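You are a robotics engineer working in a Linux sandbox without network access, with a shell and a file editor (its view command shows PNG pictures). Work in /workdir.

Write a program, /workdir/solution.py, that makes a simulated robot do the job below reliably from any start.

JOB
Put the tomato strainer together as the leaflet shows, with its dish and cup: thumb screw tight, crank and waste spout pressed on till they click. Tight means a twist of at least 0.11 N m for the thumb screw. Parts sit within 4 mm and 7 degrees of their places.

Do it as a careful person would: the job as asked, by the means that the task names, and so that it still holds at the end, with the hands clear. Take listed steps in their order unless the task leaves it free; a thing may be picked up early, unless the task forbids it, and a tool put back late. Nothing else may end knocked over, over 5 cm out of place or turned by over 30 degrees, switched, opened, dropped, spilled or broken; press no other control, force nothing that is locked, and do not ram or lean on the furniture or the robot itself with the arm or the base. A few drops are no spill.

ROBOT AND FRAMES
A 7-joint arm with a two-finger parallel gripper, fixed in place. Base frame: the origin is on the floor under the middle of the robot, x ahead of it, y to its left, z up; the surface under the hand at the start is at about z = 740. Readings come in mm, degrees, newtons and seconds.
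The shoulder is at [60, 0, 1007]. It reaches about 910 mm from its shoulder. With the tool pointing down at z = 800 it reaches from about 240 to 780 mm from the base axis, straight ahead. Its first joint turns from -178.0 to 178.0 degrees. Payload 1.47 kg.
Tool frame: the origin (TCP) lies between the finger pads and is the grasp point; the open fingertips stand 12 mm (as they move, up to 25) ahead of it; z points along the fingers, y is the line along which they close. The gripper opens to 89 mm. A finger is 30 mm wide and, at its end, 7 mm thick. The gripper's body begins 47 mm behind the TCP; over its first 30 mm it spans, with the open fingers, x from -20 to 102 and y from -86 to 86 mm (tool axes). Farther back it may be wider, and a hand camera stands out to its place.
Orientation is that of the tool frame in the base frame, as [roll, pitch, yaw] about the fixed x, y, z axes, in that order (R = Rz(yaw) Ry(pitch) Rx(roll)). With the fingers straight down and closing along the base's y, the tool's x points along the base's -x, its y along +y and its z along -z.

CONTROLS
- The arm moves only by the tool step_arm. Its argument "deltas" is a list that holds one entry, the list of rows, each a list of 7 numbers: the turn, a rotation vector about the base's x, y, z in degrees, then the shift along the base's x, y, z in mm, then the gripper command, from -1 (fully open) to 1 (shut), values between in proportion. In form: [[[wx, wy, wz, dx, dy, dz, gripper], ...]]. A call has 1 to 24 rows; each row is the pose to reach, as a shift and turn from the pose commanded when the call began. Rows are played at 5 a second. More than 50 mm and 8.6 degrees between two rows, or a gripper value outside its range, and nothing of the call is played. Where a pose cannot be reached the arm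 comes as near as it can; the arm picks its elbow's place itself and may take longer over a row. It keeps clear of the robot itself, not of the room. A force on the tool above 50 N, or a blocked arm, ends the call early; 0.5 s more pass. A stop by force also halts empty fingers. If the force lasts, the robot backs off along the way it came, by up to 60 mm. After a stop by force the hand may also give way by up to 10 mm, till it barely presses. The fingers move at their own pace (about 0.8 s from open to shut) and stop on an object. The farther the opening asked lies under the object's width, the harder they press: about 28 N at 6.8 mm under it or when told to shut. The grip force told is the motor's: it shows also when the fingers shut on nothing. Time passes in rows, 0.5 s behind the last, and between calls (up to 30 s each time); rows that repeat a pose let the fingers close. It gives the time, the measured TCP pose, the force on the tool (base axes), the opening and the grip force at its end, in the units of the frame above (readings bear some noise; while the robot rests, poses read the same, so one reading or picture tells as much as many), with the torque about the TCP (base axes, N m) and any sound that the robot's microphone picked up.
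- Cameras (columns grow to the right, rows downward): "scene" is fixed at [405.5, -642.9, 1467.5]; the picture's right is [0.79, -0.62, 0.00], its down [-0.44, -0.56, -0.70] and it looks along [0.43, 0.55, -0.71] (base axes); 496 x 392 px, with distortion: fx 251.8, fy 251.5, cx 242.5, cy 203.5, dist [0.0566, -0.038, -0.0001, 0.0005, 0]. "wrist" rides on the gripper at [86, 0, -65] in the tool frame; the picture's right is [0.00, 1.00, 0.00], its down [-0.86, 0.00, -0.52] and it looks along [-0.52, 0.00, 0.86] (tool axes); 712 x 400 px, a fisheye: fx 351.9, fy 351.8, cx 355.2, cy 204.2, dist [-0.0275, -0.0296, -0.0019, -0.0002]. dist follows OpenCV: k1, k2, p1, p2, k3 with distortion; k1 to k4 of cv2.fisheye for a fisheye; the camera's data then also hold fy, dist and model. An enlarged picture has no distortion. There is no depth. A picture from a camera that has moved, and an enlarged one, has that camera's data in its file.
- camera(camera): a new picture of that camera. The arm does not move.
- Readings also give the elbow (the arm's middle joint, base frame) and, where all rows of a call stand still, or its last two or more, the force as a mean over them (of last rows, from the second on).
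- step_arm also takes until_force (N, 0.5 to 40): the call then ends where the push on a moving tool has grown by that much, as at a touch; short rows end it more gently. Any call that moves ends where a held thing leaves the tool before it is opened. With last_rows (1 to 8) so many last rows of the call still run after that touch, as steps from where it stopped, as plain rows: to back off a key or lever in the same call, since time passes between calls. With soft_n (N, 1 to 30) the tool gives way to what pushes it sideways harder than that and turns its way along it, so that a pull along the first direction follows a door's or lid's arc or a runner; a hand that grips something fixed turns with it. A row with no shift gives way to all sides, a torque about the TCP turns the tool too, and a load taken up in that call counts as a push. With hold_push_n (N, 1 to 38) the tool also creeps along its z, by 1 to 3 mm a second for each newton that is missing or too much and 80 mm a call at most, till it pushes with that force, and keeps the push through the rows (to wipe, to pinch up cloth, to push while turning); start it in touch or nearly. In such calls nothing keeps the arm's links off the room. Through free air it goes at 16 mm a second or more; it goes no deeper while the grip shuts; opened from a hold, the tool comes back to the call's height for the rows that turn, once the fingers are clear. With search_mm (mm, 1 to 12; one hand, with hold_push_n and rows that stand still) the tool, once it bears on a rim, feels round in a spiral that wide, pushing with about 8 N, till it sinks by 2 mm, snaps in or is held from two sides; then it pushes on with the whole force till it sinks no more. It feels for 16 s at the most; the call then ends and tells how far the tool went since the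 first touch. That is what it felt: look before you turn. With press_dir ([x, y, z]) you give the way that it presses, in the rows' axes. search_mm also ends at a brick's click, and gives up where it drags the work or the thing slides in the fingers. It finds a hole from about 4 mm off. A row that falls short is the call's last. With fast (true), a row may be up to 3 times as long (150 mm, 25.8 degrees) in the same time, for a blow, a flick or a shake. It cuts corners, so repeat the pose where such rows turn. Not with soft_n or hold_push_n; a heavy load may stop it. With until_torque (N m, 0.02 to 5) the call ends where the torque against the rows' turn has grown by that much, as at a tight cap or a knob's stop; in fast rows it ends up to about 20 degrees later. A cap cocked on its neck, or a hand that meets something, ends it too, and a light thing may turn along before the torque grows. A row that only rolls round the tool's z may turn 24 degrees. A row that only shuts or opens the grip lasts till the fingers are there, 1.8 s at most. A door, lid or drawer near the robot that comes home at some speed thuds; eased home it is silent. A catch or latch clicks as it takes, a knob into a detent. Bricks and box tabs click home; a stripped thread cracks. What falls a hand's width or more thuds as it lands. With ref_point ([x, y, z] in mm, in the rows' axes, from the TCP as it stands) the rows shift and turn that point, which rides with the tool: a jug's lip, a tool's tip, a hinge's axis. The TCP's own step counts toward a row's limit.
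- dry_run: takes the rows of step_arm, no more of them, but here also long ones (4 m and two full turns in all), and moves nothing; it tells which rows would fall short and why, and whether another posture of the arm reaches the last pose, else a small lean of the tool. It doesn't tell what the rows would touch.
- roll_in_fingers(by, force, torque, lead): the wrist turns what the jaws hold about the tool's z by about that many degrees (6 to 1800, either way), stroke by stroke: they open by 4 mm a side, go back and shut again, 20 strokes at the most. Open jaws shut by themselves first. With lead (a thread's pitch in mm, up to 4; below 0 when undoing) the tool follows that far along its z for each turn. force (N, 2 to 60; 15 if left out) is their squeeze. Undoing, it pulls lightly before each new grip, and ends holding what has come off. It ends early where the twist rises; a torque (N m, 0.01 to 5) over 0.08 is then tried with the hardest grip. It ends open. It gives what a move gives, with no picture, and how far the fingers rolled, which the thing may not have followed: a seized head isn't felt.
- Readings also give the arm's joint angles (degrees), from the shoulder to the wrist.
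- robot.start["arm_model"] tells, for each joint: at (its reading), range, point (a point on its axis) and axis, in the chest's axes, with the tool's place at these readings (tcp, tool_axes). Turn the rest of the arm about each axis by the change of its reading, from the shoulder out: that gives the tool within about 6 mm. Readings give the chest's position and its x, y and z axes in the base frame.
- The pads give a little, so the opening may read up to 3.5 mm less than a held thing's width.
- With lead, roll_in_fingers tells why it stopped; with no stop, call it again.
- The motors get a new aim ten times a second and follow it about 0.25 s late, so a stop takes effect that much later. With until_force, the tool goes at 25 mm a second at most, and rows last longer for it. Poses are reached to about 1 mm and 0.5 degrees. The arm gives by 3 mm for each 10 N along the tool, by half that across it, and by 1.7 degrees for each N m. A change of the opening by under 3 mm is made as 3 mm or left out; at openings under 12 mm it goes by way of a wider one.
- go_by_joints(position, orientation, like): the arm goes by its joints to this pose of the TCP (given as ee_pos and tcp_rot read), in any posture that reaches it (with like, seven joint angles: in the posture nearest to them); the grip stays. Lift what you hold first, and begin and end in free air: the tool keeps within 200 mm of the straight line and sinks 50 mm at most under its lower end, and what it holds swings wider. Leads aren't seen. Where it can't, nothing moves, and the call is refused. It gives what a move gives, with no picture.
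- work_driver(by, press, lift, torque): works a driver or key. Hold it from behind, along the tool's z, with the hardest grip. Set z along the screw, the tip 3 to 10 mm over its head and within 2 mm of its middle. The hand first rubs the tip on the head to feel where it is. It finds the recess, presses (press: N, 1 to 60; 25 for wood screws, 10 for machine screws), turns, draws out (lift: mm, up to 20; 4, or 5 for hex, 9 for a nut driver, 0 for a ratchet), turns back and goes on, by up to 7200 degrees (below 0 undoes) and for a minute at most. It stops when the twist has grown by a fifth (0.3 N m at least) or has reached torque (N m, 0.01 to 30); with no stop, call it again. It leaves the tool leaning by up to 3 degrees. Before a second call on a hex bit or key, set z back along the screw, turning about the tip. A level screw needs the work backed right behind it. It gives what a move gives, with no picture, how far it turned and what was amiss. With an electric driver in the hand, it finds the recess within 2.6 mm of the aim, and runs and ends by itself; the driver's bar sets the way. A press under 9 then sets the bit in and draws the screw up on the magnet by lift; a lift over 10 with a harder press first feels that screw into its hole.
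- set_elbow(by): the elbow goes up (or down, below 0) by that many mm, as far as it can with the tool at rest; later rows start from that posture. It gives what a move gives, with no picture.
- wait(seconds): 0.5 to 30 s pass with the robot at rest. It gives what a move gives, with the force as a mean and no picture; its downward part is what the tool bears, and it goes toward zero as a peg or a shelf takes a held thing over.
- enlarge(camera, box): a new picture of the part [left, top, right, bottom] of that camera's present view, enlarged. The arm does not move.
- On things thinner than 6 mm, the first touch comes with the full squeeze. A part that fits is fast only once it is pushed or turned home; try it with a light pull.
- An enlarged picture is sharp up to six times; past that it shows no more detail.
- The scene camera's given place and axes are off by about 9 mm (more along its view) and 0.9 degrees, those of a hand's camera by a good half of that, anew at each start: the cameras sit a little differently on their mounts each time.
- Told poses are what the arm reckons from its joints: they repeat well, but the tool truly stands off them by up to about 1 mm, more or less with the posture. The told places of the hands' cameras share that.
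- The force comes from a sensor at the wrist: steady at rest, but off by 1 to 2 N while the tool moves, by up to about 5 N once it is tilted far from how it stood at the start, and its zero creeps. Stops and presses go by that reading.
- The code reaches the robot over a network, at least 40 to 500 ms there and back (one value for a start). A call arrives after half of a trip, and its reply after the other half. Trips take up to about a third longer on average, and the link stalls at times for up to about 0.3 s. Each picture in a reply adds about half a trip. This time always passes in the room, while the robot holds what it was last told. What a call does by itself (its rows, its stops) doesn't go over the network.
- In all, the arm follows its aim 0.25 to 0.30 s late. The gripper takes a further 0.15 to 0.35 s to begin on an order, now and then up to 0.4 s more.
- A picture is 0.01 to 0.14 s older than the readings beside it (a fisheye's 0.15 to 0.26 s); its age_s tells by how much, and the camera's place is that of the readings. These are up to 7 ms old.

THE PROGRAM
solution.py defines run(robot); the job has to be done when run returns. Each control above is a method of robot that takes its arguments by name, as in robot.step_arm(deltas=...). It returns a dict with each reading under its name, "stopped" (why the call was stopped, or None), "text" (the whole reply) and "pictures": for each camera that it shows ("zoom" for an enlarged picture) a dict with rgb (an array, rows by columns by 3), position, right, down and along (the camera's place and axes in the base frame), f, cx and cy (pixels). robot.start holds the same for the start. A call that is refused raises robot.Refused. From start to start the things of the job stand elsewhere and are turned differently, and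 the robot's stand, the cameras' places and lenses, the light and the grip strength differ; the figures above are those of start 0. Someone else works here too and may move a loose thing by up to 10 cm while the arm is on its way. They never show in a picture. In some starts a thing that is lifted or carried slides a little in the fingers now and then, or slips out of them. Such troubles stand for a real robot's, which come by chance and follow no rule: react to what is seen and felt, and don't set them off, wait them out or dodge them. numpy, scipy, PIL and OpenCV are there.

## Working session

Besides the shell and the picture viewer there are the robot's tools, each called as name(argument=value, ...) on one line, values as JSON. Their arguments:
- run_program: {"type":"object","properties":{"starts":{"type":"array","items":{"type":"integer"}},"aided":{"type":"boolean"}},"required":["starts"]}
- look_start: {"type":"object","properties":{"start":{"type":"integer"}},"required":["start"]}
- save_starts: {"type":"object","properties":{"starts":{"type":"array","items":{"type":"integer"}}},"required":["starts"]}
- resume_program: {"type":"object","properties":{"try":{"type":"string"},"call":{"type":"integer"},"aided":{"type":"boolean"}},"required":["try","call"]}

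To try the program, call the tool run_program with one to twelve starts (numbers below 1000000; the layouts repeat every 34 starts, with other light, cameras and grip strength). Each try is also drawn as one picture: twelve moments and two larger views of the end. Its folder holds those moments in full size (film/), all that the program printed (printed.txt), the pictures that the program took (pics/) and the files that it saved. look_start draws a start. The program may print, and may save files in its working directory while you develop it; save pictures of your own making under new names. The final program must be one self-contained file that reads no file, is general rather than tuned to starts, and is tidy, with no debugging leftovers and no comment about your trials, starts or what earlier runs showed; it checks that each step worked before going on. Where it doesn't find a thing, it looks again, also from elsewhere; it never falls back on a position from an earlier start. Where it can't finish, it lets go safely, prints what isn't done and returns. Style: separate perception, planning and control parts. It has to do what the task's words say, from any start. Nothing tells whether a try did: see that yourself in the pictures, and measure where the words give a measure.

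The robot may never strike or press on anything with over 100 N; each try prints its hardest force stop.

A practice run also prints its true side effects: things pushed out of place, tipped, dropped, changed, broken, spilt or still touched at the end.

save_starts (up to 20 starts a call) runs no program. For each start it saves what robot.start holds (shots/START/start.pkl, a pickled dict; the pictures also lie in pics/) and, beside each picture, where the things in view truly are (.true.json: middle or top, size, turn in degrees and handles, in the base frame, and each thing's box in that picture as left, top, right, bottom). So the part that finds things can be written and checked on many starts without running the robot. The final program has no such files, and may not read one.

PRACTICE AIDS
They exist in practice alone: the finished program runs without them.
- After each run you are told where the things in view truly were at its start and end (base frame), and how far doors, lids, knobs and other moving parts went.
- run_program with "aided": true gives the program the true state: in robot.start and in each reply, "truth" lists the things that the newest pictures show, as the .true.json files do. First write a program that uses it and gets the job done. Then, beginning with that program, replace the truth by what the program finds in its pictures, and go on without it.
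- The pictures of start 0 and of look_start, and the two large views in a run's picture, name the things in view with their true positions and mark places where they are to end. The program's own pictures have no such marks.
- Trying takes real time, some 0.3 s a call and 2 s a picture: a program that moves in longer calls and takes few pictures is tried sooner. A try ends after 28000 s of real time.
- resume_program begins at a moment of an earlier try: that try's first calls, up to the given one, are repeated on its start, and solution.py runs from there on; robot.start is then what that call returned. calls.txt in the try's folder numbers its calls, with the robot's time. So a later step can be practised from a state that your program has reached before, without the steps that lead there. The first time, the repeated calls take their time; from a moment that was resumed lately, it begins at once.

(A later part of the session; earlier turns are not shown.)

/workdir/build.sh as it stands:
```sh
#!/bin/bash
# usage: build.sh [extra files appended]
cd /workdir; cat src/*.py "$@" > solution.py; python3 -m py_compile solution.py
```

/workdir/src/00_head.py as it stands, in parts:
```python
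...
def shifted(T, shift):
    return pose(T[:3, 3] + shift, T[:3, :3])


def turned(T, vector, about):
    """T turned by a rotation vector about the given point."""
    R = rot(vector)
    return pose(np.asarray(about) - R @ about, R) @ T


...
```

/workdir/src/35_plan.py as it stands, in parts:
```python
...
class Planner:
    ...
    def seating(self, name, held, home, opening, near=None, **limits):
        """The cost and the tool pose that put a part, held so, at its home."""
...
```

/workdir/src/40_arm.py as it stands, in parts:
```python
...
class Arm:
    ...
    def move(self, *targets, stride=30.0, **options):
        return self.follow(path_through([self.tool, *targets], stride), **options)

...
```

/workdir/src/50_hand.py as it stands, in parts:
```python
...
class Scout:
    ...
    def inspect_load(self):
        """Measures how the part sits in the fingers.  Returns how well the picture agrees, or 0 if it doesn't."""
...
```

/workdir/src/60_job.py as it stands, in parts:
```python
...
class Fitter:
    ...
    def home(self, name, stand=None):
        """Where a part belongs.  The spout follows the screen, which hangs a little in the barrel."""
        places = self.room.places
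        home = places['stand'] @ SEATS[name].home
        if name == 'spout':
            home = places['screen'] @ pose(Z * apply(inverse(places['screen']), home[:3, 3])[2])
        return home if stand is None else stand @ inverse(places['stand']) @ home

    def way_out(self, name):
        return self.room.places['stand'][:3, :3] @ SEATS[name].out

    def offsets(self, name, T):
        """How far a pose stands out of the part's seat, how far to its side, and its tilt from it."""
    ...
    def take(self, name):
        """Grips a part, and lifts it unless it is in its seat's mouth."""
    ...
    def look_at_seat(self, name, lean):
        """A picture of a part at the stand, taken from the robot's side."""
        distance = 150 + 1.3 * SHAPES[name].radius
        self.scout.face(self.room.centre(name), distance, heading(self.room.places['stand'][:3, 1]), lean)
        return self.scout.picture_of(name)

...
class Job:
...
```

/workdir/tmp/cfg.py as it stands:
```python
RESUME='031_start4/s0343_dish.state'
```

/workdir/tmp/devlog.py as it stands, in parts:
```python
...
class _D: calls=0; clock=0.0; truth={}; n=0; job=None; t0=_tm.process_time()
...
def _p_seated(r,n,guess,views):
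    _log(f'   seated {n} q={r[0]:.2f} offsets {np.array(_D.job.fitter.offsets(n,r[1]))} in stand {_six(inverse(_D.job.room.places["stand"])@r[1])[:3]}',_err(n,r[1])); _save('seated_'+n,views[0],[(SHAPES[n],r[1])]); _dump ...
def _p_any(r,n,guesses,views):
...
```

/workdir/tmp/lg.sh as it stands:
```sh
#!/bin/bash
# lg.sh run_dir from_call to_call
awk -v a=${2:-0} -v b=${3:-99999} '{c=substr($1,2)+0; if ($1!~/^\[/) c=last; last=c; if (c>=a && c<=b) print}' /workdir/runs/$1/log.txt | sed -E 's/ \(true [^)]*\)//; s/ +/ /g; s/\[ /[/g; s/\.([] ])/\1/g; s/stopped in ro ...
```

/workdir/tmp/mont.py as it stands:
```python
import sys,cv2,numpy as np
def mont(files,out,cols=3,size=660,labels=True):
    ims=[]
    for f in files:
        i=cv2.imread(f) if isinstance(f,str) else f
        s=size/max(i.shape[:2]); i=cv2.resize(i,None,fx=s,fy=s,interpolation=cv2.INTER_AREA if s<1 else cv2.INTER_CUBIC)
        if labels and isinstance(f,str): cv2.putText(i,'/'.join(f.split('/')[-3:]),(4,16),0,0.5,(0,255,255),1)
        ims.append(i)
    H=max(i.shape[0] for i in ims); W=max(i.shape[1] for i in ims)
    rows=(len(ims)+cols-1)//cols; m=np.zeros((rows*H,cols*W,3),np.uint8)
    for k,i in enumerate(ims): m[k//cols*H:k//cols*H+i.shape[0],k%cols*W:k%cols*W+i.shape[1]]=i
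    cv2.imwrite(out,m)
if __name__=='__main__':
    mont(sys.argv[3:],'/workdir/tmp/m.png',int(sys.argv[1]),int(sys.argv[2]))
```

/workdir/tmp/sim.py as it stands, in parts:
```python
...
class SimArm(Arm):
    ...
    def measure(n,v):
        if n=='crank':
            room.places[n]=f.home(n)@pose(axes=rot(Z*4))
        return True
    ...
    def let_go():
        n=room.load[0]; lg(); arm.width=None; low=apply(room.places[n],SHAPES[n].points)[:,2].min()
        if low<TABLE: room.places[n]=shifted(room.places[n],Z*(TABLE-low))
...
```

```bash
cd /workdir && for d in runs/029_start1[3-9] runs/028_start{3,11,12} runs/031_start*; do echo "== $d"; grep -E "seated screen|seated screw|   roll " $d/log.txt | sed -E 's/ err .*\(true/ (/; s/in stand//' | cut -c1-210 | head -9; done
```

```text
== runs/029_start13
[137 270s]    seated screen q=0.84 offsets [1.  0.1 2.3]  [ 51.1   0.  105.5] ( [570.0, 214.0, 843.0] 57.0/92)
[199 400s]    seated screw q=0.93 offsets [0.1 0.2 0.1]  [ 63.   -0.2 134.9] ( [570.0, 257.0, 894.0] 17.0/0)
[206 475s]    roll ['fingers rolled: 1060.0'] [570.6 257.2 924.7]
[207 536s]    roll ['fingers rolled: 900.0'] [570.1 256.5 922.3]
[208 571s]    roll ['fingers rolled: 182.0'] [570.  256.7 921.9]
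[218 584s]    seated screw q=0.87 offsets [-5.9  0.5  0.3]  [ 63.4  -0.3 128.9] ( [570.0, 257.0, 888.0] 21.0/0)
[286 710s]    seated screen q=0.80 offsets [1.5 0.2 0.8]  [ 51.5   0.2 104.8] ( [570.0, 213.0, 844.0] 17.0/91)
== runs/029_start14
[121 203s]    seated screen q=0.78 offsets [0.9 0.2 2.3]  [ 50.9   0.3 105.2] ( [570.0, -36.0, 843.0] 101.0/92)
[148 255s]    seated screw q=0.93 offsets [-0.2  0.3  0.1]  [ 62.7  -0.1 134.6] ( [570.0, 7.0, 894.0] -69.0/0)
[155 328s]    roll ['fingers rolled: 1060.0'] [570.3   7.3 924.3]
[156 388s]    roll ['fingers rolled: 900.0'] [570.2   6.5 922.3]
[157 422s]    roll ['fingers rolled: 183.0'] [569.8   6.7 922. ]
[168 436s]    seated screw q=0.90 offsets [-6.7  0.4  0.2]  [ 63.2   0.4 128.1] ( [570.0, 7.0, 888.0] -68.0/0)
[351 762s]    seated screen q=0.83 offsets [1.6 0.5 0.8]  [ 51.6   0.1 104.5] ( [570.0, -36.0, 844.0] 166.0/91)
== runs/029_start15
[121 220s]    seated screen q=0.78 offsets [0.9 0.3 2.3]  [ 50.9   0.2 105.2] ( [570.0, 114.0, 843.0] 70.0/92)
[182 344s]    seated screw q=0.92 offsets [-0.3  0.3  0.4]  [ 63.2  -0.1 134.5] ( [570.0, 157.0, 894.0] -76.0/0)
[189 417s]    roll ['fingers rolled: 1060.0'] [570.5 157.1 922.9]
[190 480s]    roll ['fingers rolled: 900.0'] [570.4 157.1 920.2]
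[191 514s]    roll ['fingers rolled: 197.0'] [569.9 156.1 919.6]
[201 527s]    seated screw q=0.89 offsets [-5.9  0.4  0.5]  [ 63.4  -0.3 128.9] ( [570.0, 157.0, 888.0] -72.0/0)
[288 688s]    seated screen q=0.81 offsets [1.4 0.3 0.7]  [ 51.4   0.1 104.7] ( [570.0, 114.0, 844.0] 32.0/91)
== runs/029_start16
[125 201s]    seated screen q=0.77 offsets [1.1 0.1 2.3]  [ 51.1   0.  105.4] ( [570.0, 64.0, 843.0] 71.0/92)
[151 256s]    seated screw q=0.91 offsets [-0.2  0.4  0.1]  [ 63.3  -0.  134.6] ( [570.0, 107.0, 894.0] -60.0/0)
[158 329s]    roll ['fingers rolled: 1060.0'] [570.7 106.8 924. ]
[159 390s]    roll ['fingers rolled: 900.0'] [570.1 106.9 921.5]
[160 424s]    roll ['fingers rolled: 183.0'] [570.5 107.  921.7]
[169 436s]    seated screw q=0.87 offsets [-6.2  0.1  0.3]  [ 62.9  -0.1 128.6] ( [570.0, 107.0, 888.0] -58.0/0)
[305 666s]    seated screen q=0.80 offsets [1.3 0.3 1.1]  [ 51.3   0.  105. ] ( [571.0, 64.0, 844.0] 157.0/91)
== runs/029_start17
[125 218s]    seated screen q=0.73 offsets [0.7 0.1 2.1]  [ 50.7  -0.1 105.5] ( [670.0, 114.0, 843.0] 92.0/92)
[168 308s]    seated screw q=0.91 offsets [0.  0.4 0.2]  [ 62.6  -0.  134.8] ( [670.0, 157.0, 894.0] -99.0/0)
[175 384s]    roll ['fingers rolled: 1070.0'] [670.3 157.  924.3]
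[176 446s]    roll ['fingers rolled: 900.0'] [669.8 157.3 922. ]
[177 480s]    roll ['fingers rolled: 182.0'] [670.2 157.1 921.9]
[187 495s]    seated screw q=0.86 offsets [-6.1  0.4  0.4]  [ 63.4  -0.3 128.7] ( [670.0, 157.0, 888.0] -96.0/0)
[255 615s]    seated screen q=0.80 offsets [1.7 0.1 0.5]  [ 51.7  -0.1 104.8] ( [670.0, 113.0, 844.0] 171.0/90)
== runs/029_start18
[123 220s]    seated screen q=0.75 offsets [0.9 0.  2.1]  [ 50.9  -0.  105.4] ( [570.0, 164.0, 843.0] 88.0/92)
[149 272s]    seated screw q=0.94 offsets [0.  0.3 0.4]  [ 62.8  -0.3 134.8] ( [570.0, 207.0, 894.0] -60.0/0)
[156 349s]    roll ['fingers rolled: 1060.0'] [570.9 206.7 923.8]
[157 412s]    roll ['fingers rolled: 900.0'] [570.6 206.3 922.2]
[158 446s]    roll ['fingers rolled: 211.0'] [570.8 206.3 922.2]
[168 461s]    seated screw q=0.88 offsets [-6.3  0.2  0.2]  [ 63.1  -0.1 128.5] ( [570.0, 207.0, 888.0] -57.0/0)
[235 588s]    seated screen q=0.78 offsets [1.4 0.5 0.7]  [ 51.4  -0.3 104.4] ( [570.0, 163.0, 844.0] 167.0/90)
== runs/029_start19
[203 440s]    seated screen q=0.79 offsets [1.  0.2 2.3]  [ 51.   -0.3 105.2] ( [571.0, 114.0, 843.0] 65.0/92)
[230 507s]    seated screw q=0.94 offsets [-0.8  0.4  0.1]  [ 62.9   0.4 134. ] ( [570.0, 157.0, 894.0] -60.0/0)
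[237 584s]    roll ['fingers rolled: 1060.0'] [570.3 156.6 922.1]
[238 646s]    roll ['fingers rolled: 900.0'] [569.8 156.3 921.1]
[239 682s]    roll ['fingers rolled: 203.0'] [569.9 156.6 920.7]
[249 699s]    seated screw q=0.84 offsets [-5.5  0.9  0.4]  [ 63.6  -0.6 129.3] ( [570.0, 157.0, 888.0] -59.0/0)
[351 927s]    seated screen q=0.74 offsets [1.5 0.4 0.5]  [ 51.6  -0.3 105.3] ( [570.0, 113.0, 844.0] 12.0/90)
== runs/028_start3
[123 223s]    seated screen q=0.84 offsets [1.1 0.3 2.3]  [ 51.1  -0.4 105.6] ( [521.0, 114.0, 843.0] 64.0/92)
[168 316s]    seated screw q=0.95 offsets [-0.6  0.5  0.3]  [ 63.2   0.6 134.2] ( [520.0, 157.0, 894.0] -60.0/0)
[175 391s]    roll ['fingers rolled: 1050.0'] [519.9 156.1 925. ]
[176 453s]    roll ['fingers rolled: 900.0'] [519.6 155.9 923.2]
[177 488s]    roll ['fingers rolled: 212.0'] [519.7 156.  922.6]
[186 500s]    seated screw q=0.90 offsets [-6.9  0.4  0.3]  [ 62.6   0.2 127.9] ( [520.0, 157.0, 888.0] -57.0/0)
[272 673s]    seated screen q=0.84 offsets [1.4 0.5 0.1]  [ 51.4  -0.1 104.3] ( [520.0, 113.0, 844.0] 7.0/90)
== runs/028_start11
[131 220s]    seated screen q=0.73 offsets [1.2 0.3 2.5]  [ 51.2  -0.4 105.6] ( [671.0, 14.0, 843.0] 71.0/92)
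[218 388s]    seated screw q=0.89 offsets [-0.1  0.1  0.8]  [ 62.9   0.1 134.7] ( [670.0, 57.0, 894.0] -74.0/0)
[225 461s]    roll ['fingers rolled: 1070.0'] [670.6  56.7 924. ]
[226 522s]    roll ['fingers rolled: 900.0'] [670.5  56.8 921.1]
[227 555s]    roll ['fingers rolled: 182.0'] [669.5  56.5 920.6]
[236 567s]    seated screw q=0.87 offsets [-6.7  0.6  0.2]  [ 63.2   0.6 128.1] ( [670.0, 57.0, 888.0] -71.0/0)
[303 682s]    seated screen q=0.78 offsets [1.5 0.3 1.1]  [ 51.5  -0.1 104.8] ( [671.0, 13.0, 844.0] 22.0/90)
== runs/028_start12
[128 252s]    seated screen q=0.75 offsets [0.7 0.4 2.1]  [ 50.7   0.2 105. ] ( [570.0, 114.0, 843.0] 85.0/92)
[172 349s]    seated screw q=0.93 offsets [-0.2  0.4  0.4]  [ 63.3   0.1 134.6] ( [570.0, 157.0, 894.0] -78.0/0)
[179 428s]    roll ['fingers rolled: 1060.0'] [569.8 156.8 922.9]
[180 490s]    roll ['fingers rolled: 900.0'] [570.2 156.5 919.8]
[181 524s]    roll ['fingers rolled: 183.0'] [570.2 156.7 919.7]
[191 539s]    seated screw q=0.83 offsets [-6.4  0.3  0.1]  [ 62.8   0.3 128.4] ( [570.0, 157.0, 888.0] -73.0/0)
[301 764s]    seated screen q=0.83 offsets [1.3 0.2 0.4]  [ 51.3   0.2 104.9] ( [570.0, 114.0, 844.0] 114.0/90)
== runs/031_start0
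[290 604s]    seated screen q=0.74 offsets [1.6 0.8 3.6]  [ 51.6  -0.2 104.9] ( [670.0, 63.0, 842.0] 13.0/94)
[346 712s]    seated screw q=0.88 offsets [-0.3  0.9  0. ]  [ 62.2  -0.4 134.5] ( [670.0, 107.0, 894.0] -75.0/0)
[353 786s]    roll ['fingers rolled: 1070.0'] [669.2 107.3 923.3]
[354 848s]    roll ['fingers rolled: 900.0'] [669.8 107.  920.9]
[355 882s]    roll ['fingers rolled: 183.0'] [669.7 107.  920.9]
[365 897s]    seated screw q=0.86 offsets [-6.6  0.3  0.2]  [ 63.1  -0.3 128.2] ( [670.0, 107.0, 888.0] -74.0/0)
[1372 3057s]    seated screen q=0.44 offsets [10.7  1.   3.5]  [ 60.7   0.7 104.9] ( [669.0, 26.0, 836.0] 12.0/94)
[1422 3146s]    seated screen q=0.43 offsets [10.9  2.1  5.1]  [ 61.    2.1 105. ] ( [668.0, 26.0, 836.0] 17.0/94)
[1478 3251s]    seated screen q=0.23 offsets [-2.   2.1  2.6]  [ 48.   -0.3 103.3] ( [550.0, -80.0, 761.0] -180.0/99)
== runs/031_start1
[196 359s]    seated screen q=0.83 offsets [1.3 0.4 2.8]  [ 51.3   0.2 105.2] ( [670.0, 64.0, 843.0] 161.0/93)
[283 516s]    seated screw q=0.92 offsets [-0.1  0.1  0.2]  [ 63.   -0.1 134.7] ( [670.0, 107.0, 894.0] 55.0/0)
[291 593s]    roll ['fingers rolled: 1070.0'] [669.9 106.6 923. ]
[292 654s]    roll ['fingers rolled: 900.0'] [669.9 106.2 920.5]
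[293 688s]    roll ['fingers rolled: 182.0'] [669.4 106.4 921. ]
[303 701s]    seated screw q=0.89 offsets [-6.   0.1  0. ]  [ 62.9  -0.1 128.8] ( [670.0, 107.0, 888.0] 58.0/0)
[897 1937s]    seated screen q=0.45 offsets [5.5 1.  5.5]  [ 55.5   0.9 106. ] ( [670.0, 32.0, 836.0] 171.0/95)
[951 2033s]    seated screen q=0.53 offsets [2.8 2.  5.8]  [ 52.9   1.9 107. ] ( [670.0, 35.0, 836.0] 173.0/95)
[988 2104s]    seated screen q=0.48 offsets [0.9 3.  6.7]  [ 51.    2.1 108.8] ( [669.0, 44.0, 839.0] 175.0/96)
== runs/031_start2
[245 492s]    seated screen q=0.74 offsets [1.1 0.3 2.3]  [ 51.1   0.5 105.3] ( [620.0, 114.0, 843.0] 100.0/92)
[326 667s]    seated screw q=0.92 offsets [-1.1  1.5  0.1]  [ 64.4  -0.4 133.7] ( [620.0, 157.0, 894.0] -111.0/0)
[334 745s]    roll ['fingers rolled: 1080.0'] [620.2 157.  922.1]
[335 807s]    roll ['fingers rolled: 880.0'] [620.9 156.6 920.1]
[336 841s]    roll ['fingers rolled: 182.0'] [620.6 156.6 919.7]
[347 862s]    seated screw q=0.90 offsets [-6.4  0.7  1.4]  [ 62.9  -0.6 128.4] ( [620.0, 157.0, 888.0] -109.0/0)
[899 2328s]    seated screen q=0.72 offsets [2.7 1.2 1.3]  [ 52.7   0.2 104. ] ( [620.0, 114.0, 844.0] 148.0/91)
== runs/031_start4
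[277 586s]    seated screen q=0.86 offsets [2.  0.9 3.7]  [ 52.1  -0.2 104.8] ( [620.0, 113.0, 842.0] 167.0/94)
[331 736s]    roll ['fingers rolled: 1080.0'] [620.2 156.2 923.5]
[332 798s]    roll ['fingers rolled: 880.0'] [619.2 155.7 922.2]
[333 832s]    roll ['fingers rolled: 190.0'] [620.1 156.4 922. ]
[343 844s]    seated screw q=0.85 offsets [-6.2  0.4  0.4]  [ 62.8   0.3 128.6] ( [620.0, 157.0, 888.0] -73.0/0)
[1146 2500s]    seated screen q=0.44 offsets [11.6  0.9  4.6]  [ 61.6  -0.6 105.2] ( [620.0, 76.0, 836.0] 160.0/94)
[1192 2575s]    seated screen q=0.41 offsets [11.2  1.8  7.2]  [ 61.3   1.4 107.8] ( [620.0, 76.0, 836.0] 160.0/94)
== runs/031_start6
[301 601s]    seated screen q=0.85 offsets [2.5 0.5 3.8]  [ 52.6  -0.1 105.3] ( [620.0, 12.0, 841.0] 14.0/94)
[392 769s]    seated screw q=0.85 offsets [0.  0.4 0.3]  [ 62.5  -0.  134.8] ( [620.0, 57.0, 894.0] 162.0/0)
[399 843s]    roll ['fingers rolled: 1060.0'] [620.1  56.5 924.3]
[400 904s]    roll ['fingers rolled: 900.0'] [620.9  56.3 922. ]
[401 939s]    roll ['fingers rolled: 206.0'] [620.7  56.1 921.5]
[411 952s]    seated screw q=0.85 offsets [-6.3  0.3  0.2]  [ 63.2   0.1 128.5] ( [620.0, 57.0, 888.0] 166.0/0)
[1349 2852s]    seated screen q=0.38 offsets [6.9 0.6 4.3]  [ 56.9  -0.6 106.3] ( [620.0, -21.0, 837.0] 13.0/94)
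[1401 2940s]    seated screen q=0.42 offsets [11.5  0.8  4.1]  [ 61.5   0.5 105.2] ( [618.0, -25.0, 836.0] 170.0/94)
== runs/031_start7
[257 524s]    seated screen q=0.81 offsets [1.4 0.9 3.2]  [ 51.4   0.8 104.9] ( [670.0, 13.0, 842.0] 165.0/93)
[312 639s]    seated screw q=0.89 offsets [-0.1  0.5  0.2]  [ 62.9   0.5 134.7] ( [670.0, 57.0, 894.0] -179.0/0)
[319 718s]    roll ['fingers rolled: 1070.0'] [670.5  56.4 924.3]
[320 781s]    roll ['fingers rolled: 900.0'] [669.2  56.8 922.8]
[321 824s]    roll ['fingers rolled: 182.0'] [669.8  57.  922.4]
[330 838s]    seated screw q=0.88 offsets [-6.4  0.5  0.5]  [ 62.4   0.3 128.4] ( [670.0, 57.0, 888.0] -177.0/0)
[866 2014s]    seated screen q=0.50 offsets [4.5 0.3 4.3]  [ 54.5   0.2 106.1] ( [670.0, -16.0, 836.0] 171.0/95)
[921 2132s]    seated screen q=0.57 offsets [14.6  0.8  6.7]  [ 64.7  -0.4 107.3] ( [670.0, -7.0, 839.0] 165.0/96)
[948 2192s]    seated screen q=0.87 offsets [21.5  2.   6.1]  [ 71.5   0.4 104.5] ( [670.0, -7.0, 839.0] 165.0/96)
```

```bash
cd /workdir && ls runs/031_start4/*.state | head; cat > tmp/x4.py <<'E'

def _exp(job):
    f,arm,sc,room=job.fitter,job.arm,job.scout,job.room; n='screen'; out=f.way_out(n)
    def look(k):
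        f.measure(n,[f.look_at_seat(n,l) for l in (75,20)]); t=_D.truth[n]; o=f.offsets(n,room.places[n])
        _print(f"{k}: out {o[0]:.1f} tilt {o[2]:.2f} yaw {t['yaw']} z {t['centre'][2]} phi {np.degrees(np.arctan(np.radians(o[2])/np.tan(np.radians(t['yaw'])))):.1f}")
    look(0)
    for k in range(1,13):
        f.take(n); sc.inspect_load()
        tool=f.seating(n,near=arm.tool); tool=turned(tool,out*4,f.home(n)[:3,3])
        arm.move(shifted(tool,out*2),stride=1); arm.move(shifted(tool,-out*4),stride=1,until_force=8)
        f.let_go(); look(k)
Job.work=_exp
E
echo "RESUME='031_start4/s0277_screw.state'" > tmp/cfg.py; ./build.sh tmp/cfg.py tmp/devlog.py tmp/x4.py; W=170 tmp/lg.sh 031_start4 200 280 | tail -50
```

```text
runs/031_start4/s0028_dish.state
runs/031_start4/s0062_cup.state
runs/031_start4/s0128_dish.state
runs/031_start4/s0136_auger.state
runs/031_start4/s0210_dish.state
runs/031_start4/s0214_cup.state
runs/031_start4/s0216_screen.state
runs/031_start4/s0277_dish.state
runs/031_start4/s0282_cup.state
runs/031_start4/s0287_screw.state
[200 421s] held auger q=0.85 gap 30.0 change [-5.9 -0.1 -3.6 -0.5 18.4 -0 ] err [-0.4 0.5 -0.3]
[203 436s] held auger q=0.83 gap 30.0 change [0.2 -0 -0.1 0 0.1 -0.1] err [0.1 -0.1 -0 ]
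[206 448s] push auger True short by -0.6 [620 116 851] lean 20>90 face -90 F [-0.8 -4.8 -2 ] gap 30.0 j [0 26 6 104 22 51 81]
[208 452s] SHORT [621 117 911] lean 20>90 face -90 got [620 121 912] lean 20>90 face -90 [1 21 5 101 21 58 85] clock: 452.1 ee_pos: [620.1, 120.7, 911.5] tcp_rot: [179.9,
[210 453s] seated auger q=0.70 offsets [-0.1 1.2 0.1] in stand [-72.1 -0.2 103.5] err [0.2 -1.2 -0.1]
[210 453s] STEP keep dish cpu 152
[214 461s] seated dish q=0.91 offsets [-0.3 0.9 0.2] in stand [123.6 -0.7 13.7] err [-0.6 -0.5 -0 ]
[214 461s] STEP keep cup cpu 152
[216 463s] seated cup q=0.93 offsets [0.3 0.7 0 ] in stand [211.3 0.2 14.3] err [0.1 -0.2 0.6]
[216 463s] PRINT The auger is in its place.
[216 463s] STEP place screen cpu 152
[216 463s] grasp screen cost 19 #0 [459 -159 800] lean 0>-134 face -89
[222 473s] lying screen q=0.83 moved [-0.1 0.1 -0.4] 0deg err [-0.5 0.1 -0.1]
[222 473s] grasp screen cost 16 #0 [459 -159 800] lean 0>-89 face -89
[226 482s] took screen gap 38.1 26.1
[228 483s] held screen q=0.86 gap 38.1 change [-0.2 -0.1 -0.2 0 -0 -0.1] err [-0.2 -0.3 -0.2]
[228 483s] carry line [459 -152] h66 > [620 -4] h125
[231 487s] stand from here [0 -0 -0]
[234 490s] held screen q=0.87 gap 38.1 change [-0 -0 0 0 0 0] err [0.1 -0.6 -0 ]
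[235 493s] DROP screen at [620 20 845] h80 out 94 aside 0
[238 498s] step_arm row 1: the held thing left the tool; the commanded pose is now the measured one [] F [-0.5 -0.2 1 ] gap 0.0
[239 499s] PRINT Trying again: the screen slipped out of the fingers.
[239 499s] search screen [623.4 73.7 854 ] 2
[250 515s] lying screen q=0.21 moved [0.1 0.1 -0.2] 0deg err [-13 -5.2 29.7]
[250 515s] lying screen q=0.21 moved [-0.1 -0.2 0.1] 0deg err [-16.3 15.5 -38 ]
[250 515s] lying screen q=0.20 moved [-0.5 -0.4 -0.2] 0deg err [-15.7 18.9 -63.4]
[250 515s] lying screen q=0.20 moved [-0.2 -0.2 -0 ] 0deg err [-19.1 17.5 -59.2]
[250 515s] lying screen q=0.24 moved [-0.2 0.2 -0.2] 1deg err [-4.2 7.3 -29.2]
[250 515s] lying screen q=0.35 moved [-0.3 0.3 1.4] 0deg err [-1.2 4.5 3.3]
[250 515s] lying screen q=0.25 moved [-0.5 0.3 0.1] 0deg err [-17.4 8.6 -48.3]
[250 515s] lying screen q=0.21 moved [0.1 0.1 -0.2] 0deg err [-13 -5.2 29.7]
[250 515s] lying screen q=0.21 moved [0.9 -0.9 0.1] 1deg err [-15.6 89.2 21.3]
[250 515s] anyhow screen q=0.85 z [0.31, -0.94, -0.12] err [0.1 -0.2 0.1]
[250 515s] confirm screen [623.4 73.7 854 ] True
[250 515s] grasp screen cost 16 #0 [639 16 837] lean 7>108 face -72
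[255 534s] lying screen q=0.80 moved [0.1 0.2 0.5] 0deg err [0.1 0.1 0.1]
[255 534s] grasp screen cost 17 #0 [639 16 837] lean 8>108 face -72
[259 543s] took screen gap 36.9 23.4
[261 544s] held screen q=0.86 gap 36.9 change [-8.5 0.1 -3 0.1 22 0.7] err [0.4 -1.2 -0.2]
[261 544s] carry line [635 27] h94 > [620 -4] h125
[264 557s] stand from here [0 -0 -0]
[267 560s] held screen q=0.92 gap 36.3 change [-2.8 -0.1 -1.5 -0.1 7 -0.3] err [-0.2 -0.8 0.4]
[270 568s] held screen q=0.92 gap 36.3 change [0 0 -0 -0 -0 -0] err [-0.1 -0.4 -0.2]
[273 581s] SHORT [620 103 850] lean 29>90 face -90 got [621 98 850] lean 29>90 face -90 [-4 27 5 104 34 54 69] clock: 580.6 ee_pos: [620.6, 98.4, 850.0] tcp_rot: [-179.6,
[273 581s] push screen True short by -0.2 [620 98 850] lean 29>90 face -90 F [-0.8 -7.6 -2.1] gap 36.3 j [-4 27 5 104 34 54 69]
[275 584s] SHORT [621 98 910] lean 29>89 face -90 got [620 104 910] lean 29>90 face -90 [-4 22 5 102 32 60 73] clock: 584.5 ee_pos: [619.7, 104.3, 909.5] tcp_rot: [-179.6
[277 586s] seated screen q=0.86 offsets [2 0.9 3.7] in stand [52.1 -0.2 104.8] err [0.3 -0.8 -0.4]
[277 586s] STEP keep dish cpu 179
```

```bash
cd /workdir && echo "RESUME='031_start4/s0277_dish.state'" > tmp/cfg.py; ./build.sh tmp/cfg.py tmp/devlog.py tmp/x4.py; sed -n 120,160p tmp/devlog.py
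```

```text
        e=s.scout.eyes; e.mount,e.told_mount,e.tone=d['mount'],d['told'],d['tone']; s.room.places=d['places']; s.room.table=d['table']; s.room.load=d['load']; s.fitter.grip=d.get('grip') is not None and GRIPS[d['load'][0]][d['grip']]; s.arm.opening=d['opening']; _D.calls=d['calls']; _D.truth=d['truth']
        s.scout.survey=lambda:None; p=s.persist
        s.persist=lambda a,n: True if n in d['done'] else p(a,n)
Job.__init__=_init
def _traced(name):
    f=getattr(Job,name)
    def g(s):
        try: return f(s)
        except Mishap: raise
        except Exception: print('Traceback '+_tb.format_exc()[-900:]); raise
    g.__name__=name; setattr(Job,name,g)
for _n in ('work','empty_hand','withdraw'): _traced(_n)
_run=run
def run(robot):
    try: _run(_Robot(robot))
    except SystemExit: _log('stopped for dev')
    except Exception: print('Traceback '+_tb.format_exc()[-900:])
    _log(f'END cpu {_tm.process_time()-_D.t0:.0f}')
def _p_follow(r,s,poses,**k):
    if not r and poses and not is_near(s.tool,poses[-1],4,3): _log('   SHORT',_desc(poses[-1]),'got',_desc(s.tool),s.joints.round(),s.reading['text'][:160].replace('\n',' '))
_wrapm(Arm,'follow',post=_p_follow)
def _p_swing(r,s,T,j):
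    if not is_near(s.tool,T,4,3) or np.abs(s.joints-j).max()>25: _log('   SWING off',_desc(T),'got',_desc(s.tool),s.joints.round(),'wanted',j.round())
_wrapm(Arm,'swing',post=_p_swing)
```

resume_program(try="031_start4", call=277, aided=true)

```text
start 4: the program ran to its end; ended at 1036 s after 265 calls; force stops 0; side effects: none; picture: runs/033_start4/film.png
truly, at the start (base frame, mm): pulp dish middle [590.0, -169.0, 761.0], turned 41.0 degrees; skins cup middle [770.0, 188.0, 766.0], turned -144.0 degrees; strainer auger middle [453.0, 62.0, 787.0], turned -89.0 degrees; strainer screen middle [458.0, -152.0, 786.0], turned -89.0 degrees; shaft bushing middle [450.0, 220.0, 786.0], turned -89.0 degrees; strainer hopper middle [752.0, 476.0, 784.0], turned -121.0 degrees; strainer plunger middle [451.0, 639.0, 804.0], turned -140.0 degrees; thumb screw middle [583.0, 385.0, 752.0], turned 13.0 degrees; strainer crank middle [463.0, 337.0, 751.0], turned 166.0 degrees; waste spout middle [461.0, -277.0, 786.0], turned -115.0 degrees; drying rest middle [456.0, -34.0, 763.0], turned -89.0 degrees
truly, at the end (base frame, mm): pulp dish middle [620.0, 96.0, 775.0], turned 90.0 degrees; skins cup middle [619.0, 8.0, 780.0], turned -102.0 degrees; strainer auger middle [620.0, 178.0, 844.0], turned -180.0 degrees; strainer screen middle [620.0, 114.0, 843.0], turned 163.0 degrees; shaft bushing middle [450.0, 220.0, 786.0], turned -178.0 degrees; strainer hopper middle [752.0, 476.0, 784.0], turned -121.0 degrees; strainer plunger middle [451.0, 639.0, 804.0], turned -140.0 degrees; thumb screw middle [583.0, 385.0, 752.0], turned 13.0 degrees; strainer crank middle [463.0, 337.0, 751.0], turned 166.0 degrees; waste spout middle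 [462.0, -277.0, 786.0], turned -19.0 degrees; drying rest middle [456.0, -34.0, 763.0], turned -89.0 degrees
0: out 2.2 tilt 3.83 yaw 167.0 z 842.0 phi -16.1
1: out 1.1 tilt 2.77 yaw 166.0 z 843.0 phi -11.0
2: out 1.2 tilt 3.05 yaw 167.0 z 842.0 phi -13.0
3: out 1.6 tilt 3.03 yaw 166.0 z 842.0 phi -12.0
4: out 2.3 tilt 3.82 yaw 167.0 z 842.0 phi -16.1
5: out 1.4 tilt 3.00 yaw 166.0 z 842.0 phi -11.9
6: out 1.1 tilt 2.65 yaw 165.0 z 843.0 phi -9.8
7: out 1.3 tilt 2.68 yaw 166.0 z 843.0 phi -10.6
8: out 1.8 tilt 3.60 yaw 167.0 z 842.0 phi -15.2
9: out 1.2 tilt 2.94 yaw 167.0 z 842.0 phi -12.5
10: out 1.1 tilt 2.71 yaw 166.0 z 843.0 phi -10.7
11: out 1.3 tilt 2.71 yaw 166.0 z 843.0 phi -10.7
12: out 1.1 tilt 2.54 yaw 163.0 z 843.0 phi -8.2
Not done: dish, cup, auger, screen, screw, bushing, crank, s
```

```bash
cd /workdir && sed -i 's/out\*4,f.home/out*[0,12,12,12,12,-12,-12,-12,-12,-12,-12,-12,-12][k],f.home/' tmp/x4.py && ./build.sh tmp/cfg.py tmp/devlog.py tmp/x4.py && ls runs/033_start4/ | grep seated | grep jpg | head -13 && python3 tmp/mont.py 4 360 $(ls runs/033_start4/o*seated*.jpg | head -12)
```

```text
o0285_seated_screen.jpg
o0306_seated_screen.jpg
o0328_seated_screen.jpg
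o0349_seated_screen.jpg
o0370_seated_screen.jpg
o0391_seated_screen.jpg
o0412_seated_screen.jpg
o0433_seated_screen.jpg
o0454_seated_screen.jpg
o0475_seated_screen.jpg
o0496_seated_screen.jpg
o0517_seated_screen.jpg
o0538_seated_screen.jpg
```

View /workdir/tmp/m.png

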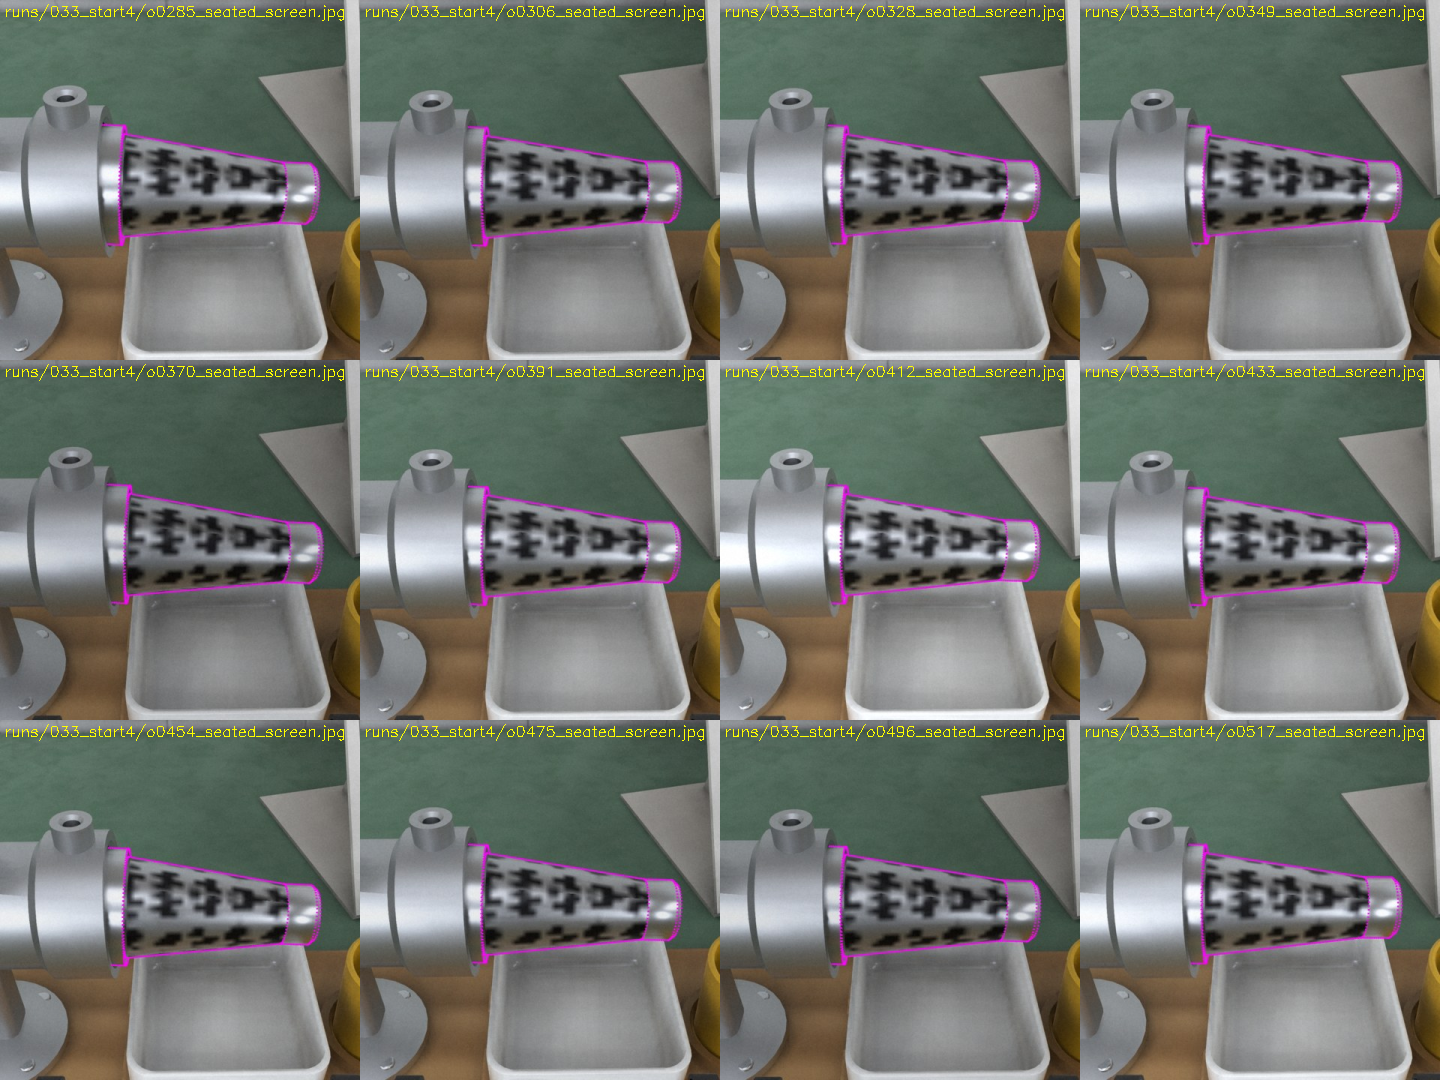

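resume_program(try="031_start4", call=277, aided=true)

```text
start 4: the program ran to its end; ended at 1053 s after 271 calls; force stops 0; side effects: none; picture: runs/034_start4/film.png
truly, at the start (base frame, mm): pulp dish middle [590.0, -169.0, 761.0], turned 41.0 degrees; skins cup middle [770.0, 188.0, 766.0], turned -144.0 degrees; strainer auger middle [453.0, 62.0, 787.0], turned -89.0 degrees; strainer screen middle [458.0, -152.0, 786.0], turned -89.0 degrees; shaft bushing middle [450.0, 220.0, 786.0], turned -89.0 degrees; strainer hopper middle [752.0, 476.0, 784.0], turned -121.0 degrees; strainer plunger middle [451.0, 639.0, 804.0], turned -140.0 degrees; thumb screw middle [583.0, 385.0, 752.0], turned 13.0 degrees; strainer crank middle [463.0, 337.0, 751.0], turned 166.0 degrees; waste spout middle [461.0, -277.0, 786.0], turned -115.0 degrees; drying rest middle [456.0, -34.0, 763.0], turned -89.0 degrees
truly, at the end (base frame, mm): pulp dish middle [620.0, 96.0, 775.0], turned 90.0 degrees; skins cup middle [619.0, 8.0, 780.0], turned -102.0 degrees; strainer auger middle [620.0, 178.0, 844.0], turned 180.0 degrees; strainer screen middle [620.0, 113.0, 842.0], turned 178.0 degrees; shaft bushing middle [450.0, 220.0, 786.0], turned -178.0 degrees; strainer hopper middle [752.0, 476.0, 784.0], turned -121.0 degrees; strainer plunger middle [451.0, 639.0, 804.0], turned -140.0 degrees; thumb screw middle [583.0, 385.0, 752.0], turned 13.0 degrees; strainer crank middle [463.0, 337.0, 751.0], turned 166.0 degrees; waste spout middle [462.0, -277.0, 786.0], turned -19.0 degrees; drying rest middle [456.0, -34.0, 763.0], turned -89.0 degrees
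0: out 1.9 tilt 3.79 yaw 167.0 z 842.0 phi -16.0
1: out 0.9 tilt 2.20 yaw 150.0 z 843.0 phi -3.8
2: out 1.2 tilt 3.37 yaw 20.0 z 842.0 phi 9.2
3: out 0.9 tilt 2.78 yaw 6.0 z 843.0 phi 24.8
4: out 1.0 tilt 2.29 yaw 4.0 z 843.0 phi 29.8
5: out 1.2 tilt 2.32 yaw 5.0 z 843.0 phi 24.9
6: out 1.8 tilt 3.75 yaw 13.0 z 842.0 phi 15.8
7: out 1.1 tilt 2.16 yaw 22.0 z 843.0 phi 5.3
8: out 0.9 tilt 2.36 yaw 154.0 z 843.0 phi -4.8
9: out 1.9 tilt 3.18 yaw 167.0 z 842.0 phi -13.5
10: out 0.9 tilt 2.12 yaw 176.0 z 843.0 phi -27.9
11: out 1.1 tilt 2.46 yaw 177.0 z 843.0 phi -39.3
12: out 1.6 tilt 2.93 yaw 178.0 z 842.0 phi -55.7
Not done: dish, cup, auger, screen, screw, bushing, crank, s
```

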